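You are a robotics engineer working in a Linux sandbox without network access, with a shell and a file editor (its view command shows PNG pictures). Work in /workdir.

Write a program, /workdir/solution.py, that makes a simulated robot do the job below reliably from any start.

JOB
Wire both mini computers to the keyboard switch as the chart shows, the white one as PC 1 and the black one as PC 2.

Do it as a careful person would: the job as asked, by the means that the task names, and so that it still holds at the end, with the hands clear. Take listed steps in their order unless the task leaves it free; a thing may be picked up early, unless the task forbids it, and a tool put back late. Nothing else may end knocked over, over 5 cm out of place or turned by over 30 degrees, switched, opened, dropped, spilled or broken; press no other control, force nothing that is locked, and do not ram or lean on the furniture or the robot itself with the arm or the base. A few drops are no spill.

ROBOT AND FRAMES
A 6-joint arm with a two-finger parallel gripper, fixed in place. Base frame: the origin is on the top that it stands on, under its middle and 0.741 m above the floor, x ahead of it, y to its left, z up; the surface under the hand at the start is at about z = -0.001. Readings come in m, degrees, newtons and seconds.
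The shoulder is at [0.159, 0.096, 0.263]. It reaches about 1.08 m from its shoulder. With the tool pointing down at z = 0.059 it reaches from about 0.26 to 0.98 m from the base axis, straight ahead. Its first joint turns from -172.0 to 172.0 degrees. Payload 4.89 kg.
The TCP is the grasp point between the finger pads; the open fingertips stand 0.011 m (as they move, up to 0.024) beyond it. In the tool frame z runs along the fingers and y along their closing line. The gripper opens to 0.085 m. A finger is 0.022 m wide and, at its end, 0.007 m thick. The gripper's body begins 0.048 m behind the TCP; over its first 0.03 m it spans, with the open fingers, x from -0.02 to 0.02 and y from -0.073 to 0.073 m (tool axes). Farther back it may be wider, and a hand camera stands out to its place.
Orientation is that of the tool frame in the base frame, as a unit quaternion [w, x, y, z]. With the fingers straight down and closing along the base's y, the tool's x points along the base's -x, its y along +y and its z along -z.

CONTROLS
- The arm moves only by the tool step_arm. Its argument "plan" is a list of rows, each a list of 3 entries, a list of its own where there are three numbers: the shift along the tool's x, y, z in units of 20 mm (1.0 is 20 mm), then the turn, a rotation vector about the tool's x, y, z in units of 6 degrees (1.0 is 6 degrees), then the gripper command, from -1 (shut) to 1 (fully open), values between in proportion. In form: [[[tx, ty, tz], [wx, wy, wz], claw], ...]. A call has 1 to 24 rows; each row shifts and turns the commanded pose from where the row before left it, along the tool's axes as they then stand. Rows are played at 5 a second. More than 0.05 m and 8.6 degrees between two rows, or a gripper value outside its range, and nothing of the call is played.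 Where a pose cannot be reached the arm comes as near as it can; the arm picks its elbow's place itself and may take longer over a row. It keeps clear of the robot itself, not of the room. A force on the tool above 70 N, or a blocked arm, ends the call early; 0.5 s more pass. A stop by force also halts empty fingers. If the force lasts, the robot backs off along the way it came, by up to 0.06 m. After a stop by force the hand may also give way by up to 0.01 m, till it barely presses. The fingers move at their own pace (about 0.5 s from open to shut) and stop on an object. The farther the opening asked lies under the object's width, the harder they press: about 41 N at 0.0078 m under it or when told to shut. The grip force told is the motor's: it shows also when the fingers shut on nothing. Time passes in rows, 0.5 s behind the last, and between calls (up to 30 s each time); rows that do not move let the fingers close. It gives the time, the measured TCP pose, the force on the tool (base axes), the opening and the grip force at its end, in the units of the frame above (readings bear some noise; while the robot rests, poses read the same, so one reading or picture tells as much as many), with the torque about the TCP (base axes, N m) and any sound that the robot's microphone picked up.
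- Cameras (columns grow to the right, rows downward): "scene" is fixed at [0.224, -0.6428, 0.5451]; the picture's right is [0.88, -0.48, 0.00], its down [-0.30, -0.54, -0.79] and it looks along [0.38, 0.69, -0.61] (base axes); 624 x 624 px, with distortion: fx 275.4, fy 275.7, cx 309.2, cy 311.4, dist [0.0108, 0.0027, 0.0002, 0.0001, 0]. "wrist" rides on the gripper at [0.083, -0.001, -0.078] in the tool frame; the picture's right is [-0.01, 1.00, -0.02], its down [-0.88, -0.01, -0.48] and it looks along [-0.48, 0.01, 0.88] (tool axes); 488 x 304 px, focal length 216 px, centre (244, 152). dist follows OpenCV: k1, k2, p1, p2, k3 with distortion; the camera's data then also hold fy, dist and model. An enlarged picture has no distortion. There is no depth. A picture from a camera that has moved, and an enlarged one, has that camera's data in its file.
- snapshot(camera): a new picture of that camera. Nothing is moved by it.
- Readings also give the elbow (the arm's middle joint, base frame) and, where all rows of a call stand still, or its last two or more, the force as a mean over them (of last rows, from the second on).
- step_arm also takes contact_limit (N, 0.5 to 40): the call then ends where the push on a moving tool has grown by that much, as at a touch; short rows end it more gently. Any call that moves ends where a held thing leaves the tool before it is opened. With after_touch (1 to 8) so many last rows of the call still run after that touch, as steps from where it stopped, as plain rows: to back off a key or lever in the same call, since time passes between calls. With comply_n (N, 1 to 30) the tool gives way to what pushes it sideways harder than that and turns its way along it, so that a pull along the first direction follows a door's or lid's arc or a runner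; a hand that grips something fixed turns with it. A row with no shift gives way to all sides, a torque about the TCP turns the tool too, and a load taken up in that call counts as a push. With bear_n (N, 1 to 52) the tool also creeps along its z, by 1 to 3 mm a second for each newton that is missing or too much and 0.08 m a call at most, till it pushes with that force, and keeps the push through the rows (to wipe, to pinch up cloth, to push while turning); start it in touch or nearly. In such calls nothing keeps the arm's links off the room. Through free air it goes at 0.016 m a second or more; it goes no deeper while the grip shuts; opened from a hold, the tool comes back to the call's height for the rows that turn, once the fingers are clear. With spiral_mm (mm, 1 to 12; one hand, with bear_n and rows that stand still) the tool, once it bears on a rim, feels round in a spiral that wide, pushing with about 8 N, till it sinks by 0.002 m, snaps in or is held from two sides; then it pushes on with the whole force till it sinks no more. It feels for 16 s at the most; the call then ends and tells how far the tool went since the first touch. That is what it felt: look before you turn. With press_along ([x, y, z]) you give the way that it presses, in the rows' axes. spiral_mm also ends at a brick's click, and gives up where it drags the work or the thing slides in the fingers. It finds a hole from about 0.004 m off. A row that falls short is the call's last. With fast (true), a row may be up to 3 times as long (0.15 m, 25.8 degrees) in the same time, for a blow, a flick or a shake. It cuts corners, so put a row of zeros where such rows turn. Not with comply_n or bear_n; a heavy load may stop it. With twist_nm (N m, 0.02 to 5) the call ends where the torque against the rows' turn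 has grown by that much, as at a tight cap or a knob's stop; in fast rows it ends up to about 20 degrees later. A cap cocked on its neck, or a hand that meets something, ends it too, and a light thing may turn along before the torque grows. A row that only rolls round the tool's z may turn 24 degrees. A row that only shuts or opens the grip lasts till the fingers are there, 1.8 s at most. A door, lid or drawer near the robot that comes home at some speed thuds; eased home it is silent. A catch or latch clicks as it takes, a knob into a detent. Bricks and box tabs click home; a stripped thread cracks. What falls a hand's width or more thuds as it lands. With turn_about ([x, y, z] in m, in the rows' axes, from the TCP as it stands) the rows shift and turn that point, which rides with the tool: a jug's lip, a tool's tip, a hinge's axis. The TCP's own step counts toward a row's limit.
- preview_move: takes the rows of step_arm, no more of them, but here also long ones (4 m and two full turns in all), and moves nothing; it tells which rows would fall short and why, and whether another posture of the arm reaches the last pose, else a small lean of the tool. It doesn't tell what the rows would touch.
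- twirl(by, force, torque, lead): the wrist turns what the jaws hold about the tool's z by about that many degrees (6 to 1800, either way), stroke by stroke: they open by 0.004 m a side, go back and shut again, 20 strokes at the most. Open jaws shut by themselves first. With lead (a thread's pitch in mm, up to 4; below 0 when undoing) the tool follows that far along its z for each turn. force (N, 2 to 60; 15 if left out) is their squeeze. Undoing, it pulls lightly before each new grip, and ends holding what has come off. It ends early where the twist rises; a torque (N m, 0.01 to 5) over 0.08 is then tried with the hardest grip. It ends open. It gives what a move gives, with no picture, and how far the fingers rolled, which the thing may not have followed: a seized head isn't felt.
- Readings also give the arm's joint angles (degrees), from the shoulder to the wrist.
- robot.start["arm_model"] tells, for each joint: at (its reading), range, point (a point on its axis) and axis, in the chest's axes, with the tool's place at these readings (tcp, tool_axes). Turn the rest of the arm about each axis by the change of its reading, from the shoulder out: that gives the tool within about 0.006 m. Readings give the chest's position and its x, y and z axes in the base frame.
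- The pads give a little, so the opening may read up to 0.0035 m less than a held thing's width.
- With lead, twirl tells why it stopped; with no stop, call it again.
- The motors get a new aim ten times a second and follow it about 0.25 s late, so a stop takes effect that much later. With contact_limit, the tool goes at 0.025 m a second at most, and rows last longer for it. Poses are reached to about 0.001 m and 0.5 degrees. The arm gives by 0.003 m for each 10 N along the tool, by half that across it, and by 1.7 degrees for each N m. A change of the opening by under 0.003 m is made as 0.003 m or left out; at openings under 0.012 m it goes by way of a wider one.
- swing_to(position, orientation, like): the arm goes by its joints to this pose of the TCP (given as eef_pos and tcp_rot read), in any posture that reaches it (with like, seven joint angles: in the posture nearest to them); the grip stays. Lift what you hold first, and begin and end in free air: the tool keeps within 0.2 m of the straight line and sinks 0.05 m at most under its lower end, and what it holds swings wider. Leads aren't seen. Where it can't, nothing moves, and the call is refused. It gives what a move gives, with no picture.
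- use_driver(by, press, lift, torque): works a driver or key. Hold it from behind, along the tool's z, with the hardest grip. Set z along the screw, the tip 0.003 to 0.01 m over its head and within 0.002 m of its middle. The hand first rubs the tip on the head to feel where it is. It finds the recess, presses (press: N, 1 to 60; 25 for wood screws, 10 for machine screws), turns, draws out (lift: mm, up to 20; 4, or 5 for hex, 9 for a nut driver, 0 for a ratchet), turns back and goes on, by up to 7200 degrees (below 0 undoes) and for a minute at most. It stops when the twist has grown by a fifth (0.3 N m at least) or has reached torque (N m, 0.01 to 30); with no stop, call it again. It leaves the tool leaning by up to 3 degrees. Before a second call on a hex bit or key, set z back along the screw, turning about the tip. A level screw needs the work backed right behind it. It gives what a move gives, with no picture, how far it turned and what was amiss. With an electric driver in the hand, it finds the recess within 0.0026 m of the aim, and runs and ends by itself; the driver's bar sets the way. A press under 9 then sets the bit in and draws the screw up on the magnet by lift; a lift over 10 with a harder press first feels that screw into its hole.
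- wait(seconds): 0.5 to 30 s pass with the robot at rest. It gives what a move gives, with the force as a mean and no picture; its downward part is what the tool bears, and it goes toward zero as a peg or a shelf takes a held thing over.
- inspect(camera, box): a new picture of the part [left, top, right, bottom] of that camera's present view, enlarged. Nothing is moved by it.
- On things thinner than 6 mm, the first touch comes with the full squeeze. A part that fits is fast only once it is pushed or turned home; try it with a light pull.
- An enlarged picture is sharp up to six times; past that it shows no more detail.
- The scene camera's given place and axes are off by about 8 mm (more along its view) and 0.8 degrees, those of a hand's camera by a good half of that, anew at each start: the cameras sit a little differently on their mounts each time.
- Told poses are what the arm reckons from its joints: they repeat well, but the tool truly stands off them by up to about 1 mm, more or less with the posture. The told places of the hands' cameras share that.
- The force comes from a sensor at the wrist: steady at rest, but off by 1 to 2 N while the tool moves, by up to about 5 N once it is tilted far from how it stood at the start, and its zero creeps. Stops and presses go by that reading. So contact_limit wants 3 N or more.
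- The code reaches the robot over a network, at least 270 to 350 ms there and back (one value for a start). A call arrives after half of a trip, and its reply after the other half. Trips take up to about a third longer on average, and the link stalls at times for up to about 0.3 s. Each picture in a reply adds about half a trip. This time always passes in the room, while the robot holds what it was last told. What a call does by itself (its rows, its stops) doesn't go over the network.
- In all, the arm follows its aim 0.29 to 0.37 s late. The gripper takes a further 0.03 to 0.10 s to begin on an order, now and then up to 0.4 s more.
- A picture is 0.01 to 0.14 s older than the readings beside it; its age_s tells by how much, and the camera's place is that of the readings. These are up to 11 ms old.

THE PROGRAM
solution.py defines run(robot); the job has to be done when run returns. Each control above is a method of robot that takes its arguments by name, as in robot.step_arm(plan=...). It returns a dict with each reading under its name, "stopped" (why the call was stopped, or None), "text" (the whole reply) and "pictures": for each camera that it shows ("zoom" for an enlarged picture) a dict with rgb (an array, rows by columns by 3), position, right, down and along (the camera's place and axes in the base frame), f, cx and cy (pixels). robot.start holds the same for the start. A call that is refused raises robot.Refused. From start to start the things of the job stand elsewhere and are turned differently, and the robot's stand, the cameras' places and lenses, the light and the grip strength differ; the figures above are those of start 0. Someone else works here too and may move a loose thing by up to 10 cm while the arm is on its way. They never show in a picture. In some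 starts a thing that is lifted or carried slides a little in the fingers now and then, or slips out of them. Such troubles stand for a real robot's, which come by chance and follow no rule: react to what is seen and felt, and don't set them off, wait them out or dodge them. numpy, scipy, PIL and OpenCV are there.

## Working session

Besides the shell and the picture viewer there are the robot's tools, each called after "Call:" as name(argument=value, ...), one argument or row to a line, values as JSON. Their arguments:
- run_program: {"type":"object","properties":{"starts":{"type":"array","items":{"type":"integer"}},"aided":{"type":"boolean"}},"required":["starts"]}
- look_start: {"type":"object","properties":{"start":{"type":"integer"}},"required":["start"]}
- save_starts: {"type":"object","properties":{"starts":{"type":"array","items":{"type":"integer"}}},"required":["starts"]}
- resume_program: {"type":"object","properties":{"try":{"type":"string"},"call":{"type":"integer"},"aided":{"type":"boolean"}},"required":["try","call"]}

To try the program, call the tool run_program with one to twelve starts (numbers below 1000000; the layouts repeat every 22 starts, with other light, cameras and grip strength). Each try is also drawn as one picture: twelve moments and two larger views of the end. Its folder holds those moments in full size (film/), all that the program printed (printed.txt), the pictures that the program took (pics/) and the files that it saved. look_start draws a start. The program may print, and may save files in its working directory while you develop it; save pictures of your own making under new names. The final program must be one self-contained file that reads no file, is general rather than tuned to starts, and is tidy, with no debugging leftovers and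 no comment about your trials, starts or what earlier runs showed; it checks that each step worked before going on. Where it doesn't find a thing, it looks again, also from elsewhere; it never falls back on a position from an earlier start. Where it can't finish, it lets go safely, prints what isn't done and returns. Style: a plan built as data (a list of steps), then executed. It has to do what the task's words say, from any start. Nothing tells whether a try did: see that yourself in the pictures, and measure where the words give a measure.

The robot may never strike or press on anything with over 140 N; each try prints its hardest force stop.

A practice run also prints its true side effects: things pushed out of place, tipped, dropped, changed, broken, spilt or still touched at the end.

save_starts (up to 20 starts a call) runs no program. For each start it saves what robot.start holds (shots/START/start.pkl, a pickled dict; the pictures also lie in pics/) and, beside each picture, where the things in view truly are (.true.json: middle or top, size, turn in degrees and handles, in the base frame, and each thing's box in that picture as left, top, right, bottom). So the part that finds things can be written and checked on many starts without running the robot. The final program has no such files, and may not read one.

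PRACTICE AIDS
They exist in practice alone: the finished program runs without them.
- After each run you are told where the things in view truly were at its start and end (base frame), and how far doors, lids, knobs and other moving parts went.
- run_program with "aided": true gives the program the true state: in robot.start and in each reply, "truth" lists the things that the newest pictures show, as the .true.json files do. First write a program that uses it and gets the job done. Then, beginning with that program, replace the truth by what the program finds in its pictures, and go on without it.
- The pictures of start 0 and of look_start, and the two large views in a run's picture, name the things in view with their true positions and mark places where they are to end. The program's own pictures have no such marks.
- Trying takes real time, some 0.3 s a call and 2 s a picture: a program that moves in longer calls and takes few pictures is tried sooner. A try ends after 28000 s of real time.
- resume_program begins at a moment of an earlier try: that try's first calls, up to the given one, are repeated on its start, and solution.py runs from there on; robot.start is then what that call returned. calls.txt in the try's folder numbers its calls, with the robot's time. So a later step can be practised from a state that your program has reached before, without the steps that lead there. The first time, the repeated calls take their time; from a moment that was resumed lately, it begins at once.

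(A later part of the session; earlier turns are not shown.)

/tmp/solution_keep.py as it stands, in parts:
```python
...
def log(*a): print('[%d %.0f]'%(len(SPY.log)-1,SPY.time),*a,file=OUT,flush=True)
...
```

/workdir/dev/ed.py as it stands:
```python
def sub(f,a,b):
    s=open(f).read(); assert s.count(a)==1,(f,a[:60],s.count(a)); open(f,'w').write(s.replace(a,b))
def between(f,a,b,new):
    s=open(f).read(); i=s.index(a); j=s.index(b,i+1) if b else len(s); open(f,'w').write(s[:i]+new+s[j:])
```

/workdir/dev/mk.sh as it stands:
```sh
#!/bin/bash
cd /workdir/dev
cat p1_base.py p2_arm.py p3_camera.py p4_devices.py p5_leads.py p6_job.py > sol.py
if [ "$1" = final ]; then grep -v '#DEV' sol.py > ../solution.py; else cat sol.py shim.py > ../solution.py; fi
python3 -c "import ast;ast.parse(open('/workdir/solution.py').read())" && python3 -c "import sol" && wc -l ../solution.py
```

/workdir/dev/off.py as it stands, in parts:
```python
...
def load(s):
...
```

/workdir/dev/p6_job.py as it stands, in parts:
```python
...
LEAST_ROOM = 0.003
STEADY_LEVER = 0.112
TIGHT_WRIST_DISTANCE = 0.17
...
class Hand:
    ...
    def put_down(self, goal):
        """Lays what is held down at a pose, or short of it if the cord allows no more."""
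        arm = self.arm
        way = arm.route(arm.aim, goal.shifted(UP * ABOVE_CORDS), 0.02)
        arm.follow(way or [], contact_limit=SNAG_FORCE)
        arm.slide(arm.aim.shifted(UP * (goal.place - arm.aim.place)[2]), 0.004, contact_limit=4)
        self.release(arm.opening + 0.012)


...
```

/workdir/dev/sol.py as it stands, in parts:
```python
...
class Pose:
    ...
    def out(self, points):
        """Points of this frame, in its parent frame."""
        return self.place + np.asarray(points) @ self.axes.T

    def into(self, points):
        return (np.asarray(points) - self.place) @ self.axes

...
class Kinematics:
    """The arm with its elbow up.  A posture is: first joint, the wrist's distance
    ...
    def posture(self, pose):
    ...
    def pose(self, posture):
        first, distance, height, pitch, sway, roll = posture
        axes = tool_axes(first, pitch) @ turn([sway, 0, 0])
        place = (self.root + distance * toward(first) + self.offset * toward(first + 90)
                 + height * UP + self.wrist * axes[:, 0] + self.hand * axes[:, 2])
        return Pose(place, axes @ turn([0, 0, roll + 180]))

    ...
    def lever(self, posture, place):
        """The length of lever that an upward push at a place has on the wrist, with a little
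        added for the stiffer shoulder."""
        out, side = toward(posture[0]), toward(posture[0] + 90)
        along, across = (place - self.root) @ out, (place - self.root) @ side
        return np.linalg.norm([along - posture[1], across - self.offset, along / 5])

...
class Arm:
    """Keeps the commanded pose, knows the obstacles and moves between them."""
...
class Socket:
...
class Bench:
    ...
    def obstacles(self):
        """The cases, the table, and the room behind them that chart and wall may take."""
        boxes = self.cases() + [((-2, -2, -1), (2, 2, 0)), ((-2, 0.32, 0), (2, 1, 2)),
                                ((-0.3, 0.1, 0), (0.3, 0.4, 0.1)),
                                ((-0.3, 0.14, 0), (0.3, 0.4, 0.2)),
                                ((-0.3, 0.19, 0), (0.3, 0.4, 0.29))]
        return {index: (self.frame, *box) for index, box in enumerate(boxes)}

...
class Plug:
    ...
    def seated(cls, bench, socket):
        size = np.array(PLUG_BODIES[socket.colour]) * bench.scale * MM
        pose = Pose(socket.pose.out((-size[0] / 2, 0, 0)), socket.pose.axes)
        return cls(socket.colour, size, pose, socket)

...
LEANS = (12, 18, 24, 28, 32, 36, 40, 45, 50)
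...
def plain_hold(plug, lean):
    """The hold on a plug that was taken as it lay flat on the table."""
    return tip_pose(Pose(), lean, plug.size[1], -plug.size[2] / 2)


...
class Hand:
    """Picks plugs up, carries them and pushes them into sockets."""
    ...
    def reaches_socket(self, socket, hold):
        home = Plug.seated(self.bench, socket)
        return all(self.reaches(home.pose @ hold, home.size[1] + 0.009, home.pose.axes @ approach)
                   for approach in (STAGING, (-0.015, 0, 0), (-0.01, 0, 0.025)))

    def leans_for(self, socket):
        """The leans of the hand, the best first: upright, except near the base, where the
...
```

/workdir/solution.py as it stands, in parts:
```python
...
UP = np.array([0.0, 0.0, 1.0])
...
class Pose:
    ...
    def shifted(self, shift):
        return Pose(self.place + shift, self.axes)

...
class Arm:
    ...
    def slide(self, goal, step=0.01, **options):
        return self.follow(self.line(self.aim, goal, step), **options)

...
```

View /tmp/ends47.png

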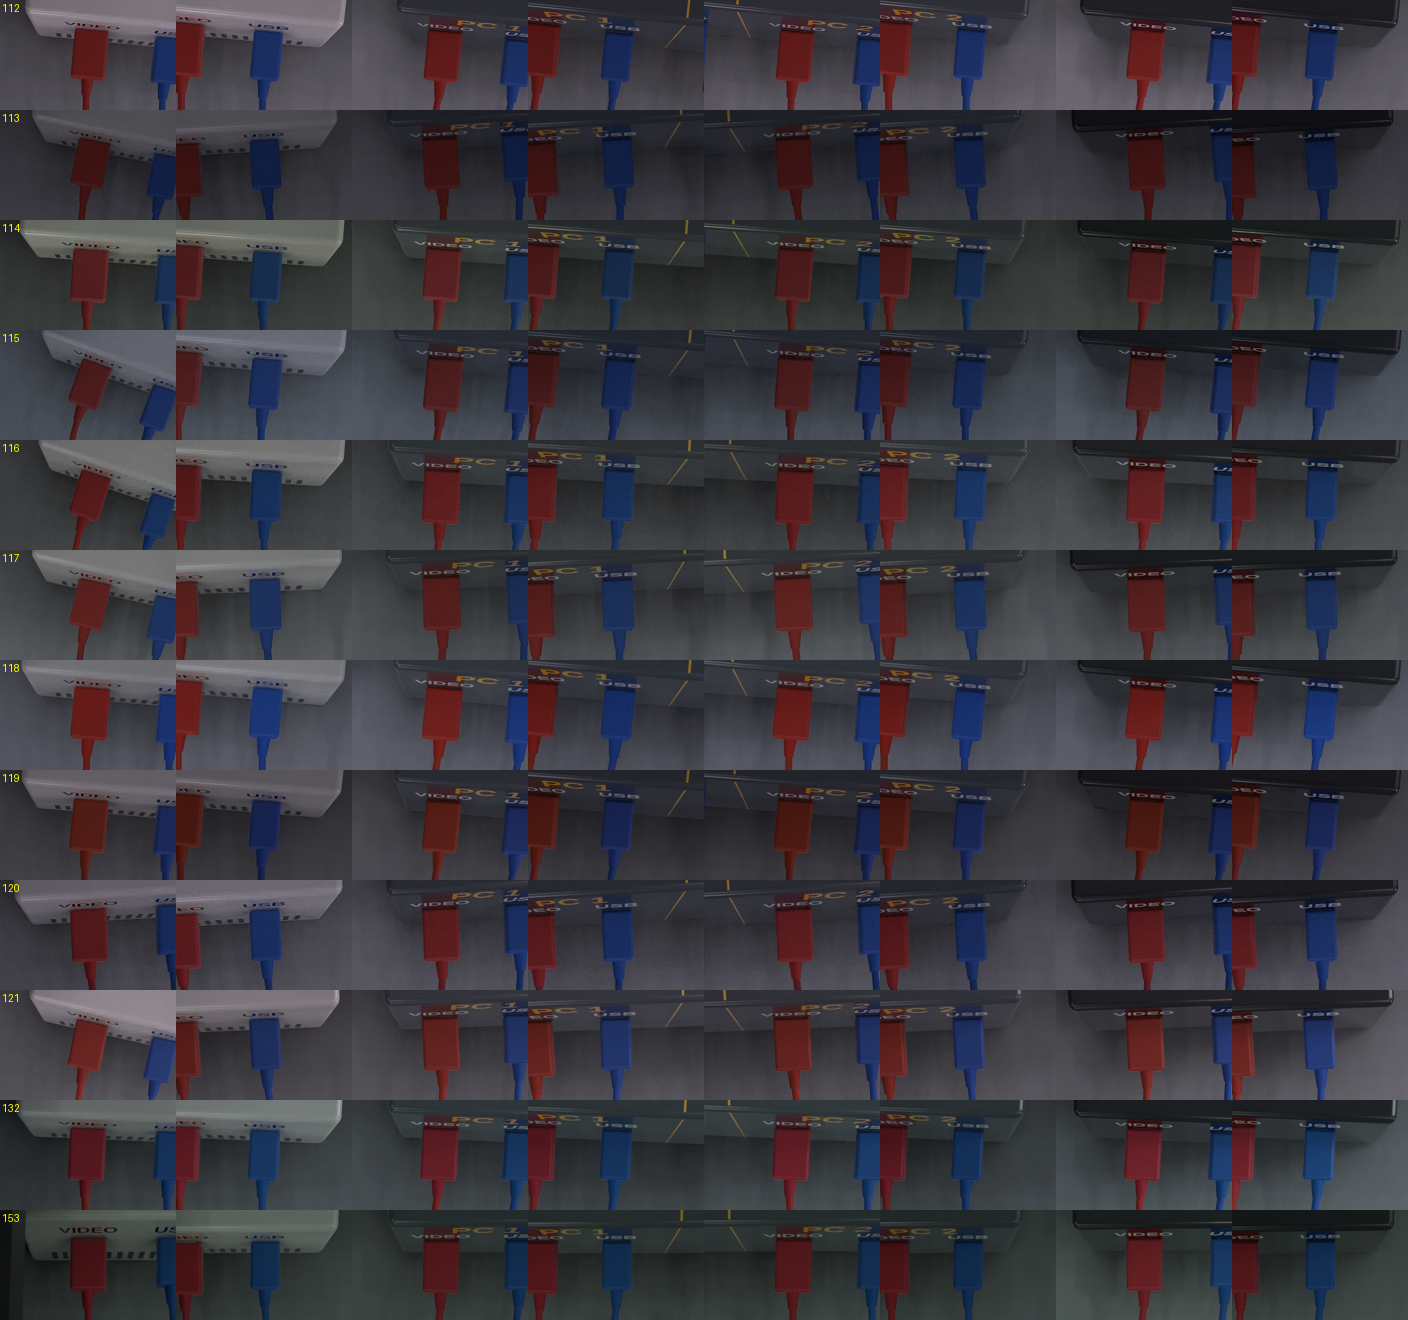

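View /tmp/e116.png

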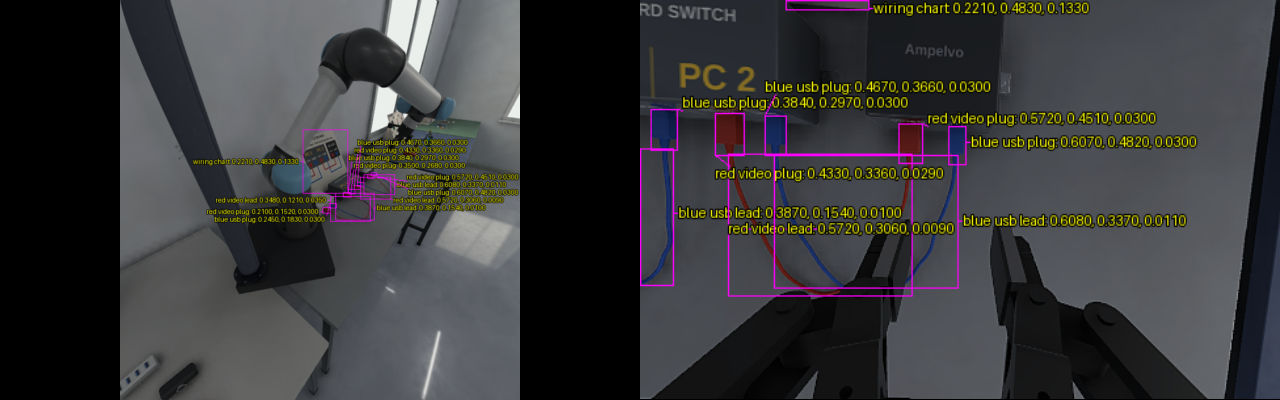

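```bash
cd /workdir/dev; mkdir -p bak47 && cp p?_*.py bak47/ && cp ../solution.py bak47/solution.py; ./mk.sh
```

```text
1988 ../solution.py
```

Call:
run_program(
  starts=[153,114],
  aided=true,
)

```text
start 153: the program ran to its end; ended at 1042 s after 555 calls; force stops 3, the hardest at 71 N; side effects: none; picture: runs/048_start153/film.png
truly, at the start (base frame, m): red video lead middle [0.207, -0.328, -0.003]; red video plug middle [0.197, -0.248, 0.0], turned -55.0 degrees; red video plug middle [0.255, -0.195, 0.0], turned -18.0 degrees; blue usb lead middle [0.439, -0.276, 0.002]; blue usb plug middle [0.328, -0.186, -0.001], turned 44.0 degrees; blue usb plug middle [0.428, -0.189, 0.002], turned 25.0 degrees; red video lead middle [0.509, -0.277, -0.002]; red video plug middle [0.472, -0.16, 0.001], turned 1.0 degrees; red video plug middle [0.544, -0.159, 0.0], turned 0.0 degrees; blue usb lead middle [0.591, -0.291, -0.001]; blue usb plug middle [0.646, -0.196, -0.001], turned -61.0 degrees; blue usb plug middle [0.71, -0.231, -0.001], turned -50.0 degrees; wiring chart middle [0.389, 0.154, 0.119], turned -7.0 degrees
truly, at the end (base frame, m): red video lead middle [0.278, -0.181, 0.013]; red video plug middle [0.181, -0.071, 0.032], turned 0.0 degrees; red video plug middle [0.365, -0.07, 0.032], turned 0.0 degrees; blue usb lead middle [0.349, -0.162, 0.012]; blue usb plug middle [0.226, -0.069, 0.032], turned 1.0 degrees; blue usb plug middle [0.408, -0.069, 0.032], turned 0.0 degrees; red video lead middle [0.528, -0.167, 0.012]; red video plug middle [0.468, -0.069, 0.032], turned -1.0 degrees; red video plug middle [0.651, -0.067, 0.032], turned 0.0 degrees; blue usb lead middle [0.604, -0.178, 0.014]; blue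 usb plug middle [0.512, -0.068, 0.032], turned 0.0 degrees; blue usb plug middle [0.696, -0.066, 0.032], turned 0.0 degrees; wiring chart middle [0.389, 0.154, 0.119], turned -7.0 degrees
the video socket of PC 2: the plug did not go in
Done: all eight plugs are home.
real 1165 cpu 48

start 114: the program ran to its end; ended at 933 s after 473 calls; force stops 0; side effects: none; picture: runs/048_start114/film.png
truly, at the start (base frame, m): red video lead middle [0.38, -0.345, 0.002]; red video plug middle [0.297, -0.227, 0.005], turned 43.0 degrees; red video plug middle [0.378, -0.259, 0.005], turned 47.0 degrees; blue usb lead middle [0.44, -0.199, 0.002]; blue usb plug middle [0.368, -0.092, 0.004], turned 29.0 degrees; blue usb plug middle [0.417, -0.09, 0.004], turned 28.0 degrees; red video lead middle [0.556, -0.211, 0.002]; red video plug middle [0.528, -0.116, 0.005], turned -32.0 degrees; red video plug middle [0.56, -0.082, 0.005], turned 9.0 degrees; blue usb lead middle [0.717, -0.138, 0.002]; blue usb plug middle [0.705, -0.036, 0.004], turned -28.0 degrees; blue usb plug middle [0.793, -0.017, 0.004], turned -24.0 degrees; wiring chart middle [0.372, 0.18, 0.125], turned -1.0 degrees
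truly, at the end (base frame, m): red video lead middle [0.332, -0.166, 0.018]; red video plug middle [0.236, -0.064, 0.037], turned 6.0 degrees; red video plug middle [0.419, -0.047, 0.037], turned 5.0 degrees; blue usb lead middle [0.387, -0.161, 0.017]; blue usb plug middle [0.281, -0.059, 0.036], turned 5.0 degrees; blue usb plug middle [0.463, -0.042, 0.037], turned 5.0 degrees; red video lead middle [0.627, -0.139, 0.018]; red video plug middle [0.523, -0.037, 0.037], turned 5.0 degrees; red video plug middle [0.704, -0.02, 0.038], turned 5.0 degrees; blue usb lead middle [0.671, -0.134, 0.019]; blue usb plug middle [0.566, -0.032, 0.037], turned 6.0 degrees; blue usb plug middle [0.749, -0.014, 0.037], turned 5.0 degrees
Done: all eight plugs are home.
real 954 cpu 46
```

```bash
cd /workdir/dev; ./mk.sh final; md5sum ../solution.py; for s in 153 114; do echo == $s; grep -B2 -A4 -E "stopped" ../runs/048_start$s/out.txt | cut -c1-260; done; grep -E "push|gap" ../runs/048_start153/out.txt | head -12 | cut -c1-230; echo; grep -E "push" ../runs/048_start114/out.txt | cut -c1-200
```

```text
1910 ../solution.py
2a2cd15c799415401847ecd13619991c  ../solution.py
== 153
[104 166] hand 0.42 1.00 T[-0.3 -0.6 -0.5] y-0 t90
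[108 182] hand 0.15 1.00 T[-0.5 -0.3  0.1] y-0 t90
[113 192] stopped: stopped in row 4: the force on the tool passed its limit at 71 N (the readings are from af [8.0, -3.0, -17.9]
[113 192] push 7.3/1,0,2
[114 193] at [-8.1 -0.2 -1.3]
[125 214] push 7.0/1,-0,4 3.6/6,1,2 3.4/12,2,-1 0.9/13,1,-1 0.7/18,3,1 -1.2/21,3,0* -1.4/27,6,-2* -1.5/31,5,-2*
[126 216] at [ 0.9 -0.3 -1.7]
--
[176 321] hand 0.37 1.00 T[-0.3  0.4  0.2] y-0 t87
[180 328] hand 0.17 1.00 T[-0.7  0.3  0.1] y0 t91
[189 347] stopped: stopped in row 6: the force on the tool passed its limit at 70 N (the readings are from af [-7.6, -0.6, 19.8]
[189 347] push 6.2/3,1,-2 4.9/5,1,1 3.8/10,1,-0 2.9/13,2,-2 1.4/17,2,-1
[190 348] at [ 1.2  0.  -0.9]
[191 348] hand -3.01 1.00 T[-4.   0.6  0.4] y0 t91
[193 353] aside [ 0.015 -0.074] 
== 114
[113 192] push 7.3/1,0,2
[125 214] push 7.0/1,-0,4 3.6/6,1,2 3.4/12,2,-1 0.9/13,1,-1 0.7/18,3,1 -1.2/21,3,0* -1.4/27,6,-2* -1.5/31,5,-2*
[151 273] push 7.1/3,-0,-1 5.9/8,2,-0 5.1/15,4,-1 1.1/12,2,-1 0.9/17,3,-1 -0.7/19,3,-2* -0.8/22,4,-3* -0.9/30,7,-3*
[158 288] gap [ 0.2 -0.1] 0.91 T[-0.1 -0.1 -1.6] y-0 t93
[189 347] push 6.2/3,1,-2 4.9/5,1,1 3.8/10,1,-0 2.9/13,2,-2 1.4/17,2,-1
[235 435] push 7.4/1,0,-0 4.9/8,2,1 3.9/12,2,0 3.5/17,2,1 -0.6/18,3,1* -0.7/21,3,2* -0.7/28,3,0* -0.8/32,2,-1*
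[242 449] gap [ 0.2 -0.3] 0.9 T[ 0.1 -0.4  0.5] y-0 t89
[297 557] push 7.0/2,-1,0 4.7/8,1,-1 2.6/9,-0,-2 0.0/10,-0,-2* -0.3/14,0,-2* -0.7/20,1,-4*
[304 571] gap [ 0.6 -0. ] 0.89 T[-0.4  0.4 -0.4] y-0 t91
[337 635] push 7.4/2,0,-1 5.7/8,3,-1 3.6/10,1,-2 3.5/15,2,-2 -0.7/14,3,-3* -0.8/19,3,-4* -0.9/24,4,-2* -0.9/27,6,-2*
[344 649] gap [ 0.6 -0.5] 0.9 T[-0.1  0.2 -0.3] y-0 t90
[377 713] push 7.1/2,-0,2 5.2/8,2,0 3.8/9,1,3 0.9/11,1,3 0.4/11,3,0* -1.0/14,2,3* -1.1/21,3,2* -1.2/23,0,2*

[94 158] push 7.4/3,0,4 6.1/7,1,2 4.9/13,-0,1 3.3/16,1,-0 3.0/23,2,-2 -1.1/19,1,-1* -1.1/26,1,-3* -1.2/33,3,-4* -1.2/36,6,-1*
[137 248] push 8.0/2,-0,4 6.1/8,-0,4 5.9/13,1,3 5.8/18,2,3 5.4/22,0,5 5.1/25,2,2 -0.5/20,1,1* -0.6/26,3,2* -0.6/31,4,1* -0.7/35,1,0* -0.8/37,-0,-1*
[177 332] push 7.4/2,-1,3 6.2/11,0,1 5.6/16,2,0 1.3/14,0,-0 0.1/13,-1,1* -0.2/20,2,-1* -0.8/26,3,-3* -0.8/29,3,-4*
[222 426] push 7.5/2,-1,-4 6.0/8,0,-1 5.7/15,2,-2 5.5/19,3,-3 5.2/23,2,-0 3.2/25,1,-4 3.2/30,3,-1 3.1/37,4,-3 2.9/42,5,-4 -0.5/40,2,-4* -0.6/45,4,-5* -0.7/49,2,-7* -0.7/54,4,-3*
[288 567] push 7.2/2,0,3 5.4/7,-0,2 4.8/12,-2,1 3.3/14,-2,-0 3.1/20,-2,-0 -1.1/17,-1,-0* -1.2/20,-2,-1* -1.3/26,-1,-1* -1.4/32,1,1*
[330 651] push 7.2/2,-0,2 5.8/8,0,3 5.6/14,-0,2 2.8/16,1,0 2.6/23,1,-0 2.4/29,2,-1 2.4/37,3,-3 -1.0/36,1,-4* -1.1/40,2,-3* -1.2/50,3,-5*
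[396 795] push 7.6/2,-0,2 5.7/9,0,1 5.2/13,2,1 5.0/19,1,-1 2.9/22,0,1 2.6/30,0,-2 2.5/37,2,-3 -1.2/34,3,-3* -1.4/42,0,-5* -1.5/48,2,-4*
[438 880] push 7.8/4,-1,0 6.7/8,-0,-1 6.0/12,1,-1 5.8/18,0,0 5.2/24,1,-0 2.9/26,2,-1 3.0/31,2,-2 -0.9/35,2,-2* -0.9/34,1,-2* -0.9/43,1,-3*
```

```bash
cd /workdir/dev; md5sum ../solution.py; cat > st153.py <<'E'
import pickle,sys,numpy as np
from sol import *
np.set_printoptions(suppress=True,linewidth=200,precision=1)
L=pickle.load(open('../runs/048_start153/log.pkl','rb')); K=Kinematics(L[0][2])
p,ax,sc,mid,socks,me=pickle.load(open('../runs/048_start153/bench.pkl','rb'))
for i,(n,k,o) in enumerate(L):
    if o.get('stopped') and 'passed its limit' in o['stopped']: print(i,n,{a:b for a,b in k.items() if a!='plan'},o['stopped'][:400])
for i in list(range(110,126))+list(range(182,193)):
    n,k,o=L[i]
    if 'tcp_rot' not in o: continue
    w,x,y,z=o['tcp_rot']; P=Pose(np.array(o['eef_pos']),Rotation.from_quat([x,y,z,w]).as_matrix()); q=K.posture(P)
    s=min(socks,key=lambda s:np.linalg.norm(s[2]-P.place))
    print(i,n,len(k.get('plan',[])),o['time'],(P.place-s[2])*1000,o['force'],o['moment'],'op',o['opening'],o['gripper_force'],'post',q*[1,1e3,1e3,1,1,1],'lev %.3f'%K.lever(q,s[2]),o.get('heard'))
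E
python3 st153.py
```

```text
2a2cd15c799415401847ecd13619991c  ../solution.py
113 step_arm {} stopped in row 4: the force on the tool passed its limit at 71 N (the readings are from after the stop); the commanded pose is now the measured one
189 step_arm {} stopped in row 6: the force on the tool passed its limit at 70 N (the readings are from after the stop); the commanded pose is now the measured one
263 step_arm {'contact_limit': 4} stopped in row 14: the force on the tool passed its limit at 70 N (the readings are from after the stop); the commanded pose is now the measured one
110 step_arm 1 185.9 [  0.1 -31.2  20.3] [0.4, 0.5, -0.3] [-0.09, 0.03, 0.0] op 0.0197 80.7 post [-47.7 208.7  42.3  -9.1   7.9  41.3] lev 0.082 None
111 wait 0 187.2 [  0.2 -31.3  20.3] [0.4, 0.6, -0.3] [-0.09, 0.04, 0.0] op 0.0197 81.0 post [-47.7 208.9  42.3  -9.1   7.9  41.3] lev 0.082 None
112 step_arm 7 189.6 [  1.2 -28.   20. ] [-1.6, -1.3, 14.4] [0.28, -0.03, 0.01] op 0.0197 80.2 post [-47.1 208.1  41.8  -8.9   7.9  42. ] lev 0.082 None
113 step_arm 7 191.5 [  0.3 -26.1  20.7] [8.0, -3.0, -17.9] [-0.45, -0.14, -0.23] op 0.0197 80.7 post [-46.9 206.5  42.5  -8.8   7.8  42.3] lev 0.083 None
114 step_arm 1 192.6 [  0.3 -28.7  19.3] [1.6, -1.1, 0.2] [0.05, 0.15, 0.0] op 0.0197 81.0 post [-47.3 205.5  40.6  -8.5   7.9  41.6] lev 0.084 None
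115 step_arm 2 194.0 [ -0.1 -36.5  18.4] [0.0, 0.1, 0.3] [-0.05, 0.03, -0.02] op 0.0197 80.4 post [-48.3 208.6  40.   -8.6   7.7  40.5] lev 0.083 None
116 step_arm 1 195.1 [  0.  -31.5  18.7] [0.2, -0.3, 0.1] [0.01, 0.02, -0.01] op 0.0197 80.6 post [-47.7 206.5  40.1  -8.5   7.8  41.2] lev 0.083 None
117 wait 0 196.4 [  0.  -31.6  18.8] [0.3, -0.7, 0.1] [0.06, 0.03, 0.0] op 0.0197 79.8 post [-47.7 206.5  40.2  -8.5   7.8  41.1] lev 0.083 None
118 step_arm 7 198.9 [  1.1 -27.7  19.5] [0.8, -3.3, 10.7] [0.26, 0.06, -0.02] op 0.0197 80.9 post [-47.  206.4  40.9  -8.5   7.9  41.8] lev 0.083 None
119 step_arm 7 201.2 [  0.4 -24.3  18.5] [-0.7, -6.6, 0.9] [-0.04, -0.02, -0.01] op 0.0197 81.1 post [-46.3 205.5  40.1  -8.5   7.5  42.5] lev 0.083 None
120 step_arm 6 203.4 [  0.4 -24.1  18.7] [-1.0, -12.8, -1.2] [-0.25, 0.0, 0.02] op 0.0197 80.6 post [-46.1 204.2  40.   -8.1   7.4  42.8] lev 0.084 None
121 step_arm 6 205.6 [  0.3 -21.6  18.7] [-0.6, -12.8, -0.9] [-0.26, 0.03, 0.01] op 0.0197 80.7 post [-45.7 203.3  39.9  -8.1   7.3  43.3] lev 0.084 None
122 step_arm 6 207.7 [  0.3 -21.4  18.8] [-2.7, -18.2, 1.0] [-0.32, -0.01, 0.03] op 0.0197 80.6 post [-45.6 202.4  39.8  -7.8   7.2  43.4] lev 0.085 None
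123 step_arm 6 209.9 [  0.6 -19.5  19.1] [-2.7, -22.0, -0.1] [-0.35, 0.07, 0.04] op 0.0197 80.8 post [-45.4 202.2  40.1  -7.9   7.3  43.6] lev 0.085 snap
124 step_arm 6 212.0 [  0.6 -19.3  19.1] [-5.2, -28.1, -1.7] [-0.6, 0.18, -0.01] op 0.0197 80.6 post [-45.3 201.9  40.   -7.8   7.2  43.7] lev 0.085 None
125 step_arm 4 213.8 [  0.5 -19.2  19.2] [-4.3, -31.8, -2.2] [-0.68, 0.18, -0.05] op 0.0197 80.4 post [-45.2 201.4  40.   -7.7   7.1  43.9] lev 0.085 None
182 step_arm 1 332.0 [  0.4 -31.8  19.7] [0.6, -0.6, -0.2] [0.05, 0.06, 0.0] op 0.0197 80.7 post [-36.8 310.5  38.6  -7.3   9.8  52.3] lev 0.110 None
183 wait 0 333.4 [  0.5 -31.8  19.6] [0.5, -0.5, -0.1] [0.04, 0.05, -0.01] op 0.0197 80.3 post [-36.8 310.6  38.5  -7.3   9.8  52.3] lev 0.110 None
184 step_arm 7 335.7 [  0.  -26.9  18.7] [-2.6, -2.7, 1.3] [-0.05, 0.11, 0.08] op 0.0197 81.1 post [-35.8 310.   38.   -7.2   9.2  52.8] lev 0.109 None
185 step_arm 6 337.9 [  0.3 -25.6  19.2] [5.9, -5.9, -14.0] [-0.61, -0.15, -0.18] op 0.0197 80.7 post [-35.8 308.9  38.1  -7.1   9.4  52.9] lev 0.109 None
186 step_arm 6 340.0 [  0.3 -24.5  18.7] [-4.9, -9.9, 11.4] [-0.01, 0.05, 0.11] op 0.0197 80.6 post [-35.5 308.3  37.6  -6.8   9.1  53.4] lev 0.109 None
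187 step_arm 6 342.2 [  0.3 -23.6  18.8] [5.4, -12.8, -18.4] [-0.81, 0.0, -0.09] op 0.0197 80.7 post [-35.3 307.8  37.6  -6.7   9.   53.5] lev 0.109 None
188 step_arm 6 344.3 [  0.5 -22.1  18.8] [-7.4, -16.6, 12.7] [0.08, 0.28, 0.23] op 0.0197 80.9 post [-34.9 307.1  37.4  -6.5   8.8  53.9] lev 0.109 None
189 step_arm 6 346.6 [  0.3 -19.   19. ] [-7.6, -0.6, 19.8] [0.45, 0.21, 0.16] op 0.0197 80.8 post [-34.6 305.4  37.4  -6.3   8.8  54.3] lev 0.110 None
190 step_arm 2 348.0 [  0.1 -19.7  18.5] [0.7, 8.5, 4.7] [0.32, 0.08, 0.01] op 0.0197 80.5 post [-35.5 307.5  37.3  -7.4  10.1  53.2] lev 0.109 None
192 step_arm 7 350.8 [ -0.2 -36.7  19.2] [0.7, -0.1, -0.2] [-0.01, 0.1, 0.01] op 0.0197 80.2 post [-37.2 313.1  38.7  -7.6   9.5  51.5] lev 0.110 None
```

```bash
cd /workdir/dev; cat > st153b.py <<'E'
import pickle,sys,numpy as np
import sol
from sol import *
np.set_printoptions(suppress=True,linewidth=200,precision=1)
L=pickle.load(open('../runs/048_start153/log.pkl','rb')); K=Kinematics(L[0][2])
p,ax,sc,mid,socks,me=pickle.load(open('../runs/048_start153/bench.pkl','rb'))
b=Bench(Pose(p,ax),sc,mid,[Socket(x,y,Pose(u,v)) for x,y,u,v in socks])
for i in range(261,270):
    n,k,o=L[i]
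    if 'tcp_rot' not in o: continue
    w,x,y,z=o['tcp_rot']; P=Pose(np.array(o['eef_pos']),Rotation.from_quat([x,y,z,w]).as_matrix()); q=K.posture(P)
    print(i,n,len(k.get('plan',[])),o['time'],b.frame.into(P.place)*1000,o['force'],o['moment'],'op',o['opening'],'post',q*[1,1e3,1e3,1,1,1],'lev %.3f'%K.lever(q,P.out((0,0,.024))),(o['stopped'] or '')[:60])
class R: start=L[0][2]
arm=Arm(R); arm.obstacles.update(b.obstacles()); H=Hand(arm,None,b)
for s in b.sockets:
    h=Plug.seated(b,s)
    print(' '.join('%d:%.3f%s'%(l,K.lever(K.posture(h.pose@plain_hold(h,l)),s.pose.place),' x'[not H.reaches_socket(s,plain_hold(h,l))]) for l in LEANS),H.leans_for(s)[:3])
E
python3 st153b.py; grep -E "^\[2[5-7][0-9] " ../runs/048_start153/out.txt | cut -c1-160
```

```text
261 step_arm 5 484.0 [  -9.9 -134.6   83.6] [1.0, 0.3, 0.1] [-0.05, 0.15, -0.01] op 0.0161 post [-46.  293.2  57.8   0.    0.   20.3] lev 0.127 
262 step_arm 4 487.1 [-29.5 -87.9  82.3] [1.4, 0.4, -0.6] [-0.07, 0.18, 0.0] op 0.0161 post [-43.  253.4  56.5  -0.   -0.1  46.7] lev 0.122 
263 step_arm 14 491.4 [-30.  -87.9  28.9] [0.7, -0.1, 0.1] [0.01, 0.09, 0.0] op 0.0161 post [-43.  252.9   3.1  -0.   -0.1  46.6] lev 0.122 stopped in row 14: the force on the tool passed its limit at
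264 step_arm 1 492.7 [-29.9 -87.9  29. ] [0.5, 0.0, 0.2] [0.0, 0.07, 0.01] op 0.0283 post [-43.  253.    3.2  -0.   -0.1  46.6] lev 0.122 
265 step_arm 4 494.5 [-30.2 -87.6  58.5] [0.4, -0.4, -0.2] [0.06, 0.06, -0.02] op 0.0283 post [-43.  252.6  32.7  -0.   -0.1  46.6] lev 0.122 
266 step_arm 9 501.9 [-29.8 -87.1 219.7] [0.5, -0.5, -0.2] [0.05, 0.08, 0.0] op 0.0283 post [-42.8 252.5 193.7   0.1  -0.2  46.8] lev 0.123 
267 step_arm 8 504.5 [  20.  -209.7  448.8] [0.1, 0.6, 0.0] [-0.1, 0.0, -0.02] op 0.0283 post [-54.9 406.9 436.6 -13.9   9.7  33.5] lev 0.105 
268 wait 0 505.8 [  20.  -209.6  448.5] [0.1, 0.5, 0.3] [-0.11, 0.01, -0.02] op 0.0283 post [-54.9 407.3 436.4 -14.    9.7  33.5] lev 0.104 
269 step_arm 1 507.4 [  20.  -209.6  448.4] [0.2, 0.5, 0.2] [-0.11, 0.02, -0.02] op 0.0847 post [-54.9 407.3 436.3 -14.    9.7  33.5] lev 0.104 
12:0.030x 18:0.013x 24:0.033x 28:0.051x 32:0.070x 36:0.088x 40:0.107x 45:0.129x 50:0.150x [45, 50, 40]
12:0.038x 18:0.025x 24:0.038x 28:0.054x 32:0.071x 36:0.089  40:0.107  45:0.129  50:0.150  [45, 50, 40]
12:0.084  18:0.082  24:0.087  28:0.094  32:0.104  36:0.115  40:0.128  45:0.145  50:0.162  [36, 40, 45]
12:0.096  18:0.094  24:0.099  28:0.106  32:0.114  36:0.124  40:0.136  45:0.151  50:0.167  [32, 36, 40]
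12:0.109  18:0.110  24:0.116  28:0.122  32:0.129  36:0.138  40:0.148  45:0.162  50:0.176  [12, 18, 24]
12:0.119  18:0.120  24:0.126  28:0.132  32:0.139  36:0.147  40:0.156  45:0.169  50:0.182  [12, 18, 24]
12:0.146  18:0.150  24:0.156  28:0.162  32:0.169  36:0.176  40:0.184  45:0.194  50:0.205  [12, 18, 24]
12:0.155  18:0.159  24:0.165  28:0.171  32:0.177  36:0.184  40:0.192  45:0.202  50:0.212  [12, 18, 24]
[253 467] close [-0.011 -0.132] 23 1.22 0.90 dz 3.1 [-1.2 11.9  0.3] T[-0.6 -0.2  2.3] y-0 t78
[253 467] free up 0 [-0.011 -0.132 -0.011 -0.132]
[256 476] touch -0.2 F2.3
[261 484] aside [-0.03  -0.088] 
[271 507] survey S(3/42) S(4/58) 1.29(4/42) 1.29(3/61)
[271 507] survey 1.31(2/16) 1.30(6/7) 1.30(2/7) 1.29(7/13)
[277 519] close [-0.029 -0.084] 6 1.39 0.90 dz 2.8 [ 3.4 15.5 -0.1] T[-0.1 -0.1  3.3] y0 t75
[277 519] grasp L32 g6.0
```

```bash
cd /workdir/dev; python3 - <<'E'
from ed import *
f='p6_job.py'
sub(f,'''        arm.slide(arm.aim.shifted(UP * (goal.place - arm.aim.place)[2]), 0.004, contact_limit=4)
''','''        for height, step in ((0.009, 0.004), (0, 0.0007)):
            lower = arm.aim.shifted(UP * (goal.place[2] + height - arm.aim.place[2]))
            if not arm.slide(lower, step, contact_limit=4):
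                break
''')
sub(f,'STEADY_LEVER = 0.112','STEADY_LEVER = 0.118')
E
./mk.sh final; sed -n '/def put_down/,/^# ---/p' ../solution.py; awk 'length>104' ../solution.py; grep -n -E "log\(|dev_|SPY" ../solution.py; md5sum ../solution.py
```

```text
1913 ../solution.py
    def put_down(self, goal):
        """Lays what is held down at a pose, or short of it if the cord allows no more."""
        arm = self.arm
        way = arm.route(arm.aim, goal.shifted(UP * ABOVE_CORDS), 0.02)
        arm.follow(way or [], contact_limit=SNAG_FORCE)
        for height, step in ((0.009, 0.004), (0, 0.0007)):
            lower = arm.aim.shifted(UP * (goal.place[2] + height - arm.aim.place[2]))
            if not arm.slide(lower, step, contact_limit=4):
                break
        self.release(arm.opening + 0.012)


# ------------------------------------------------------------------ layout
0056cd09ec673784dd5219bc7f3dbf62  ../solution.py
```

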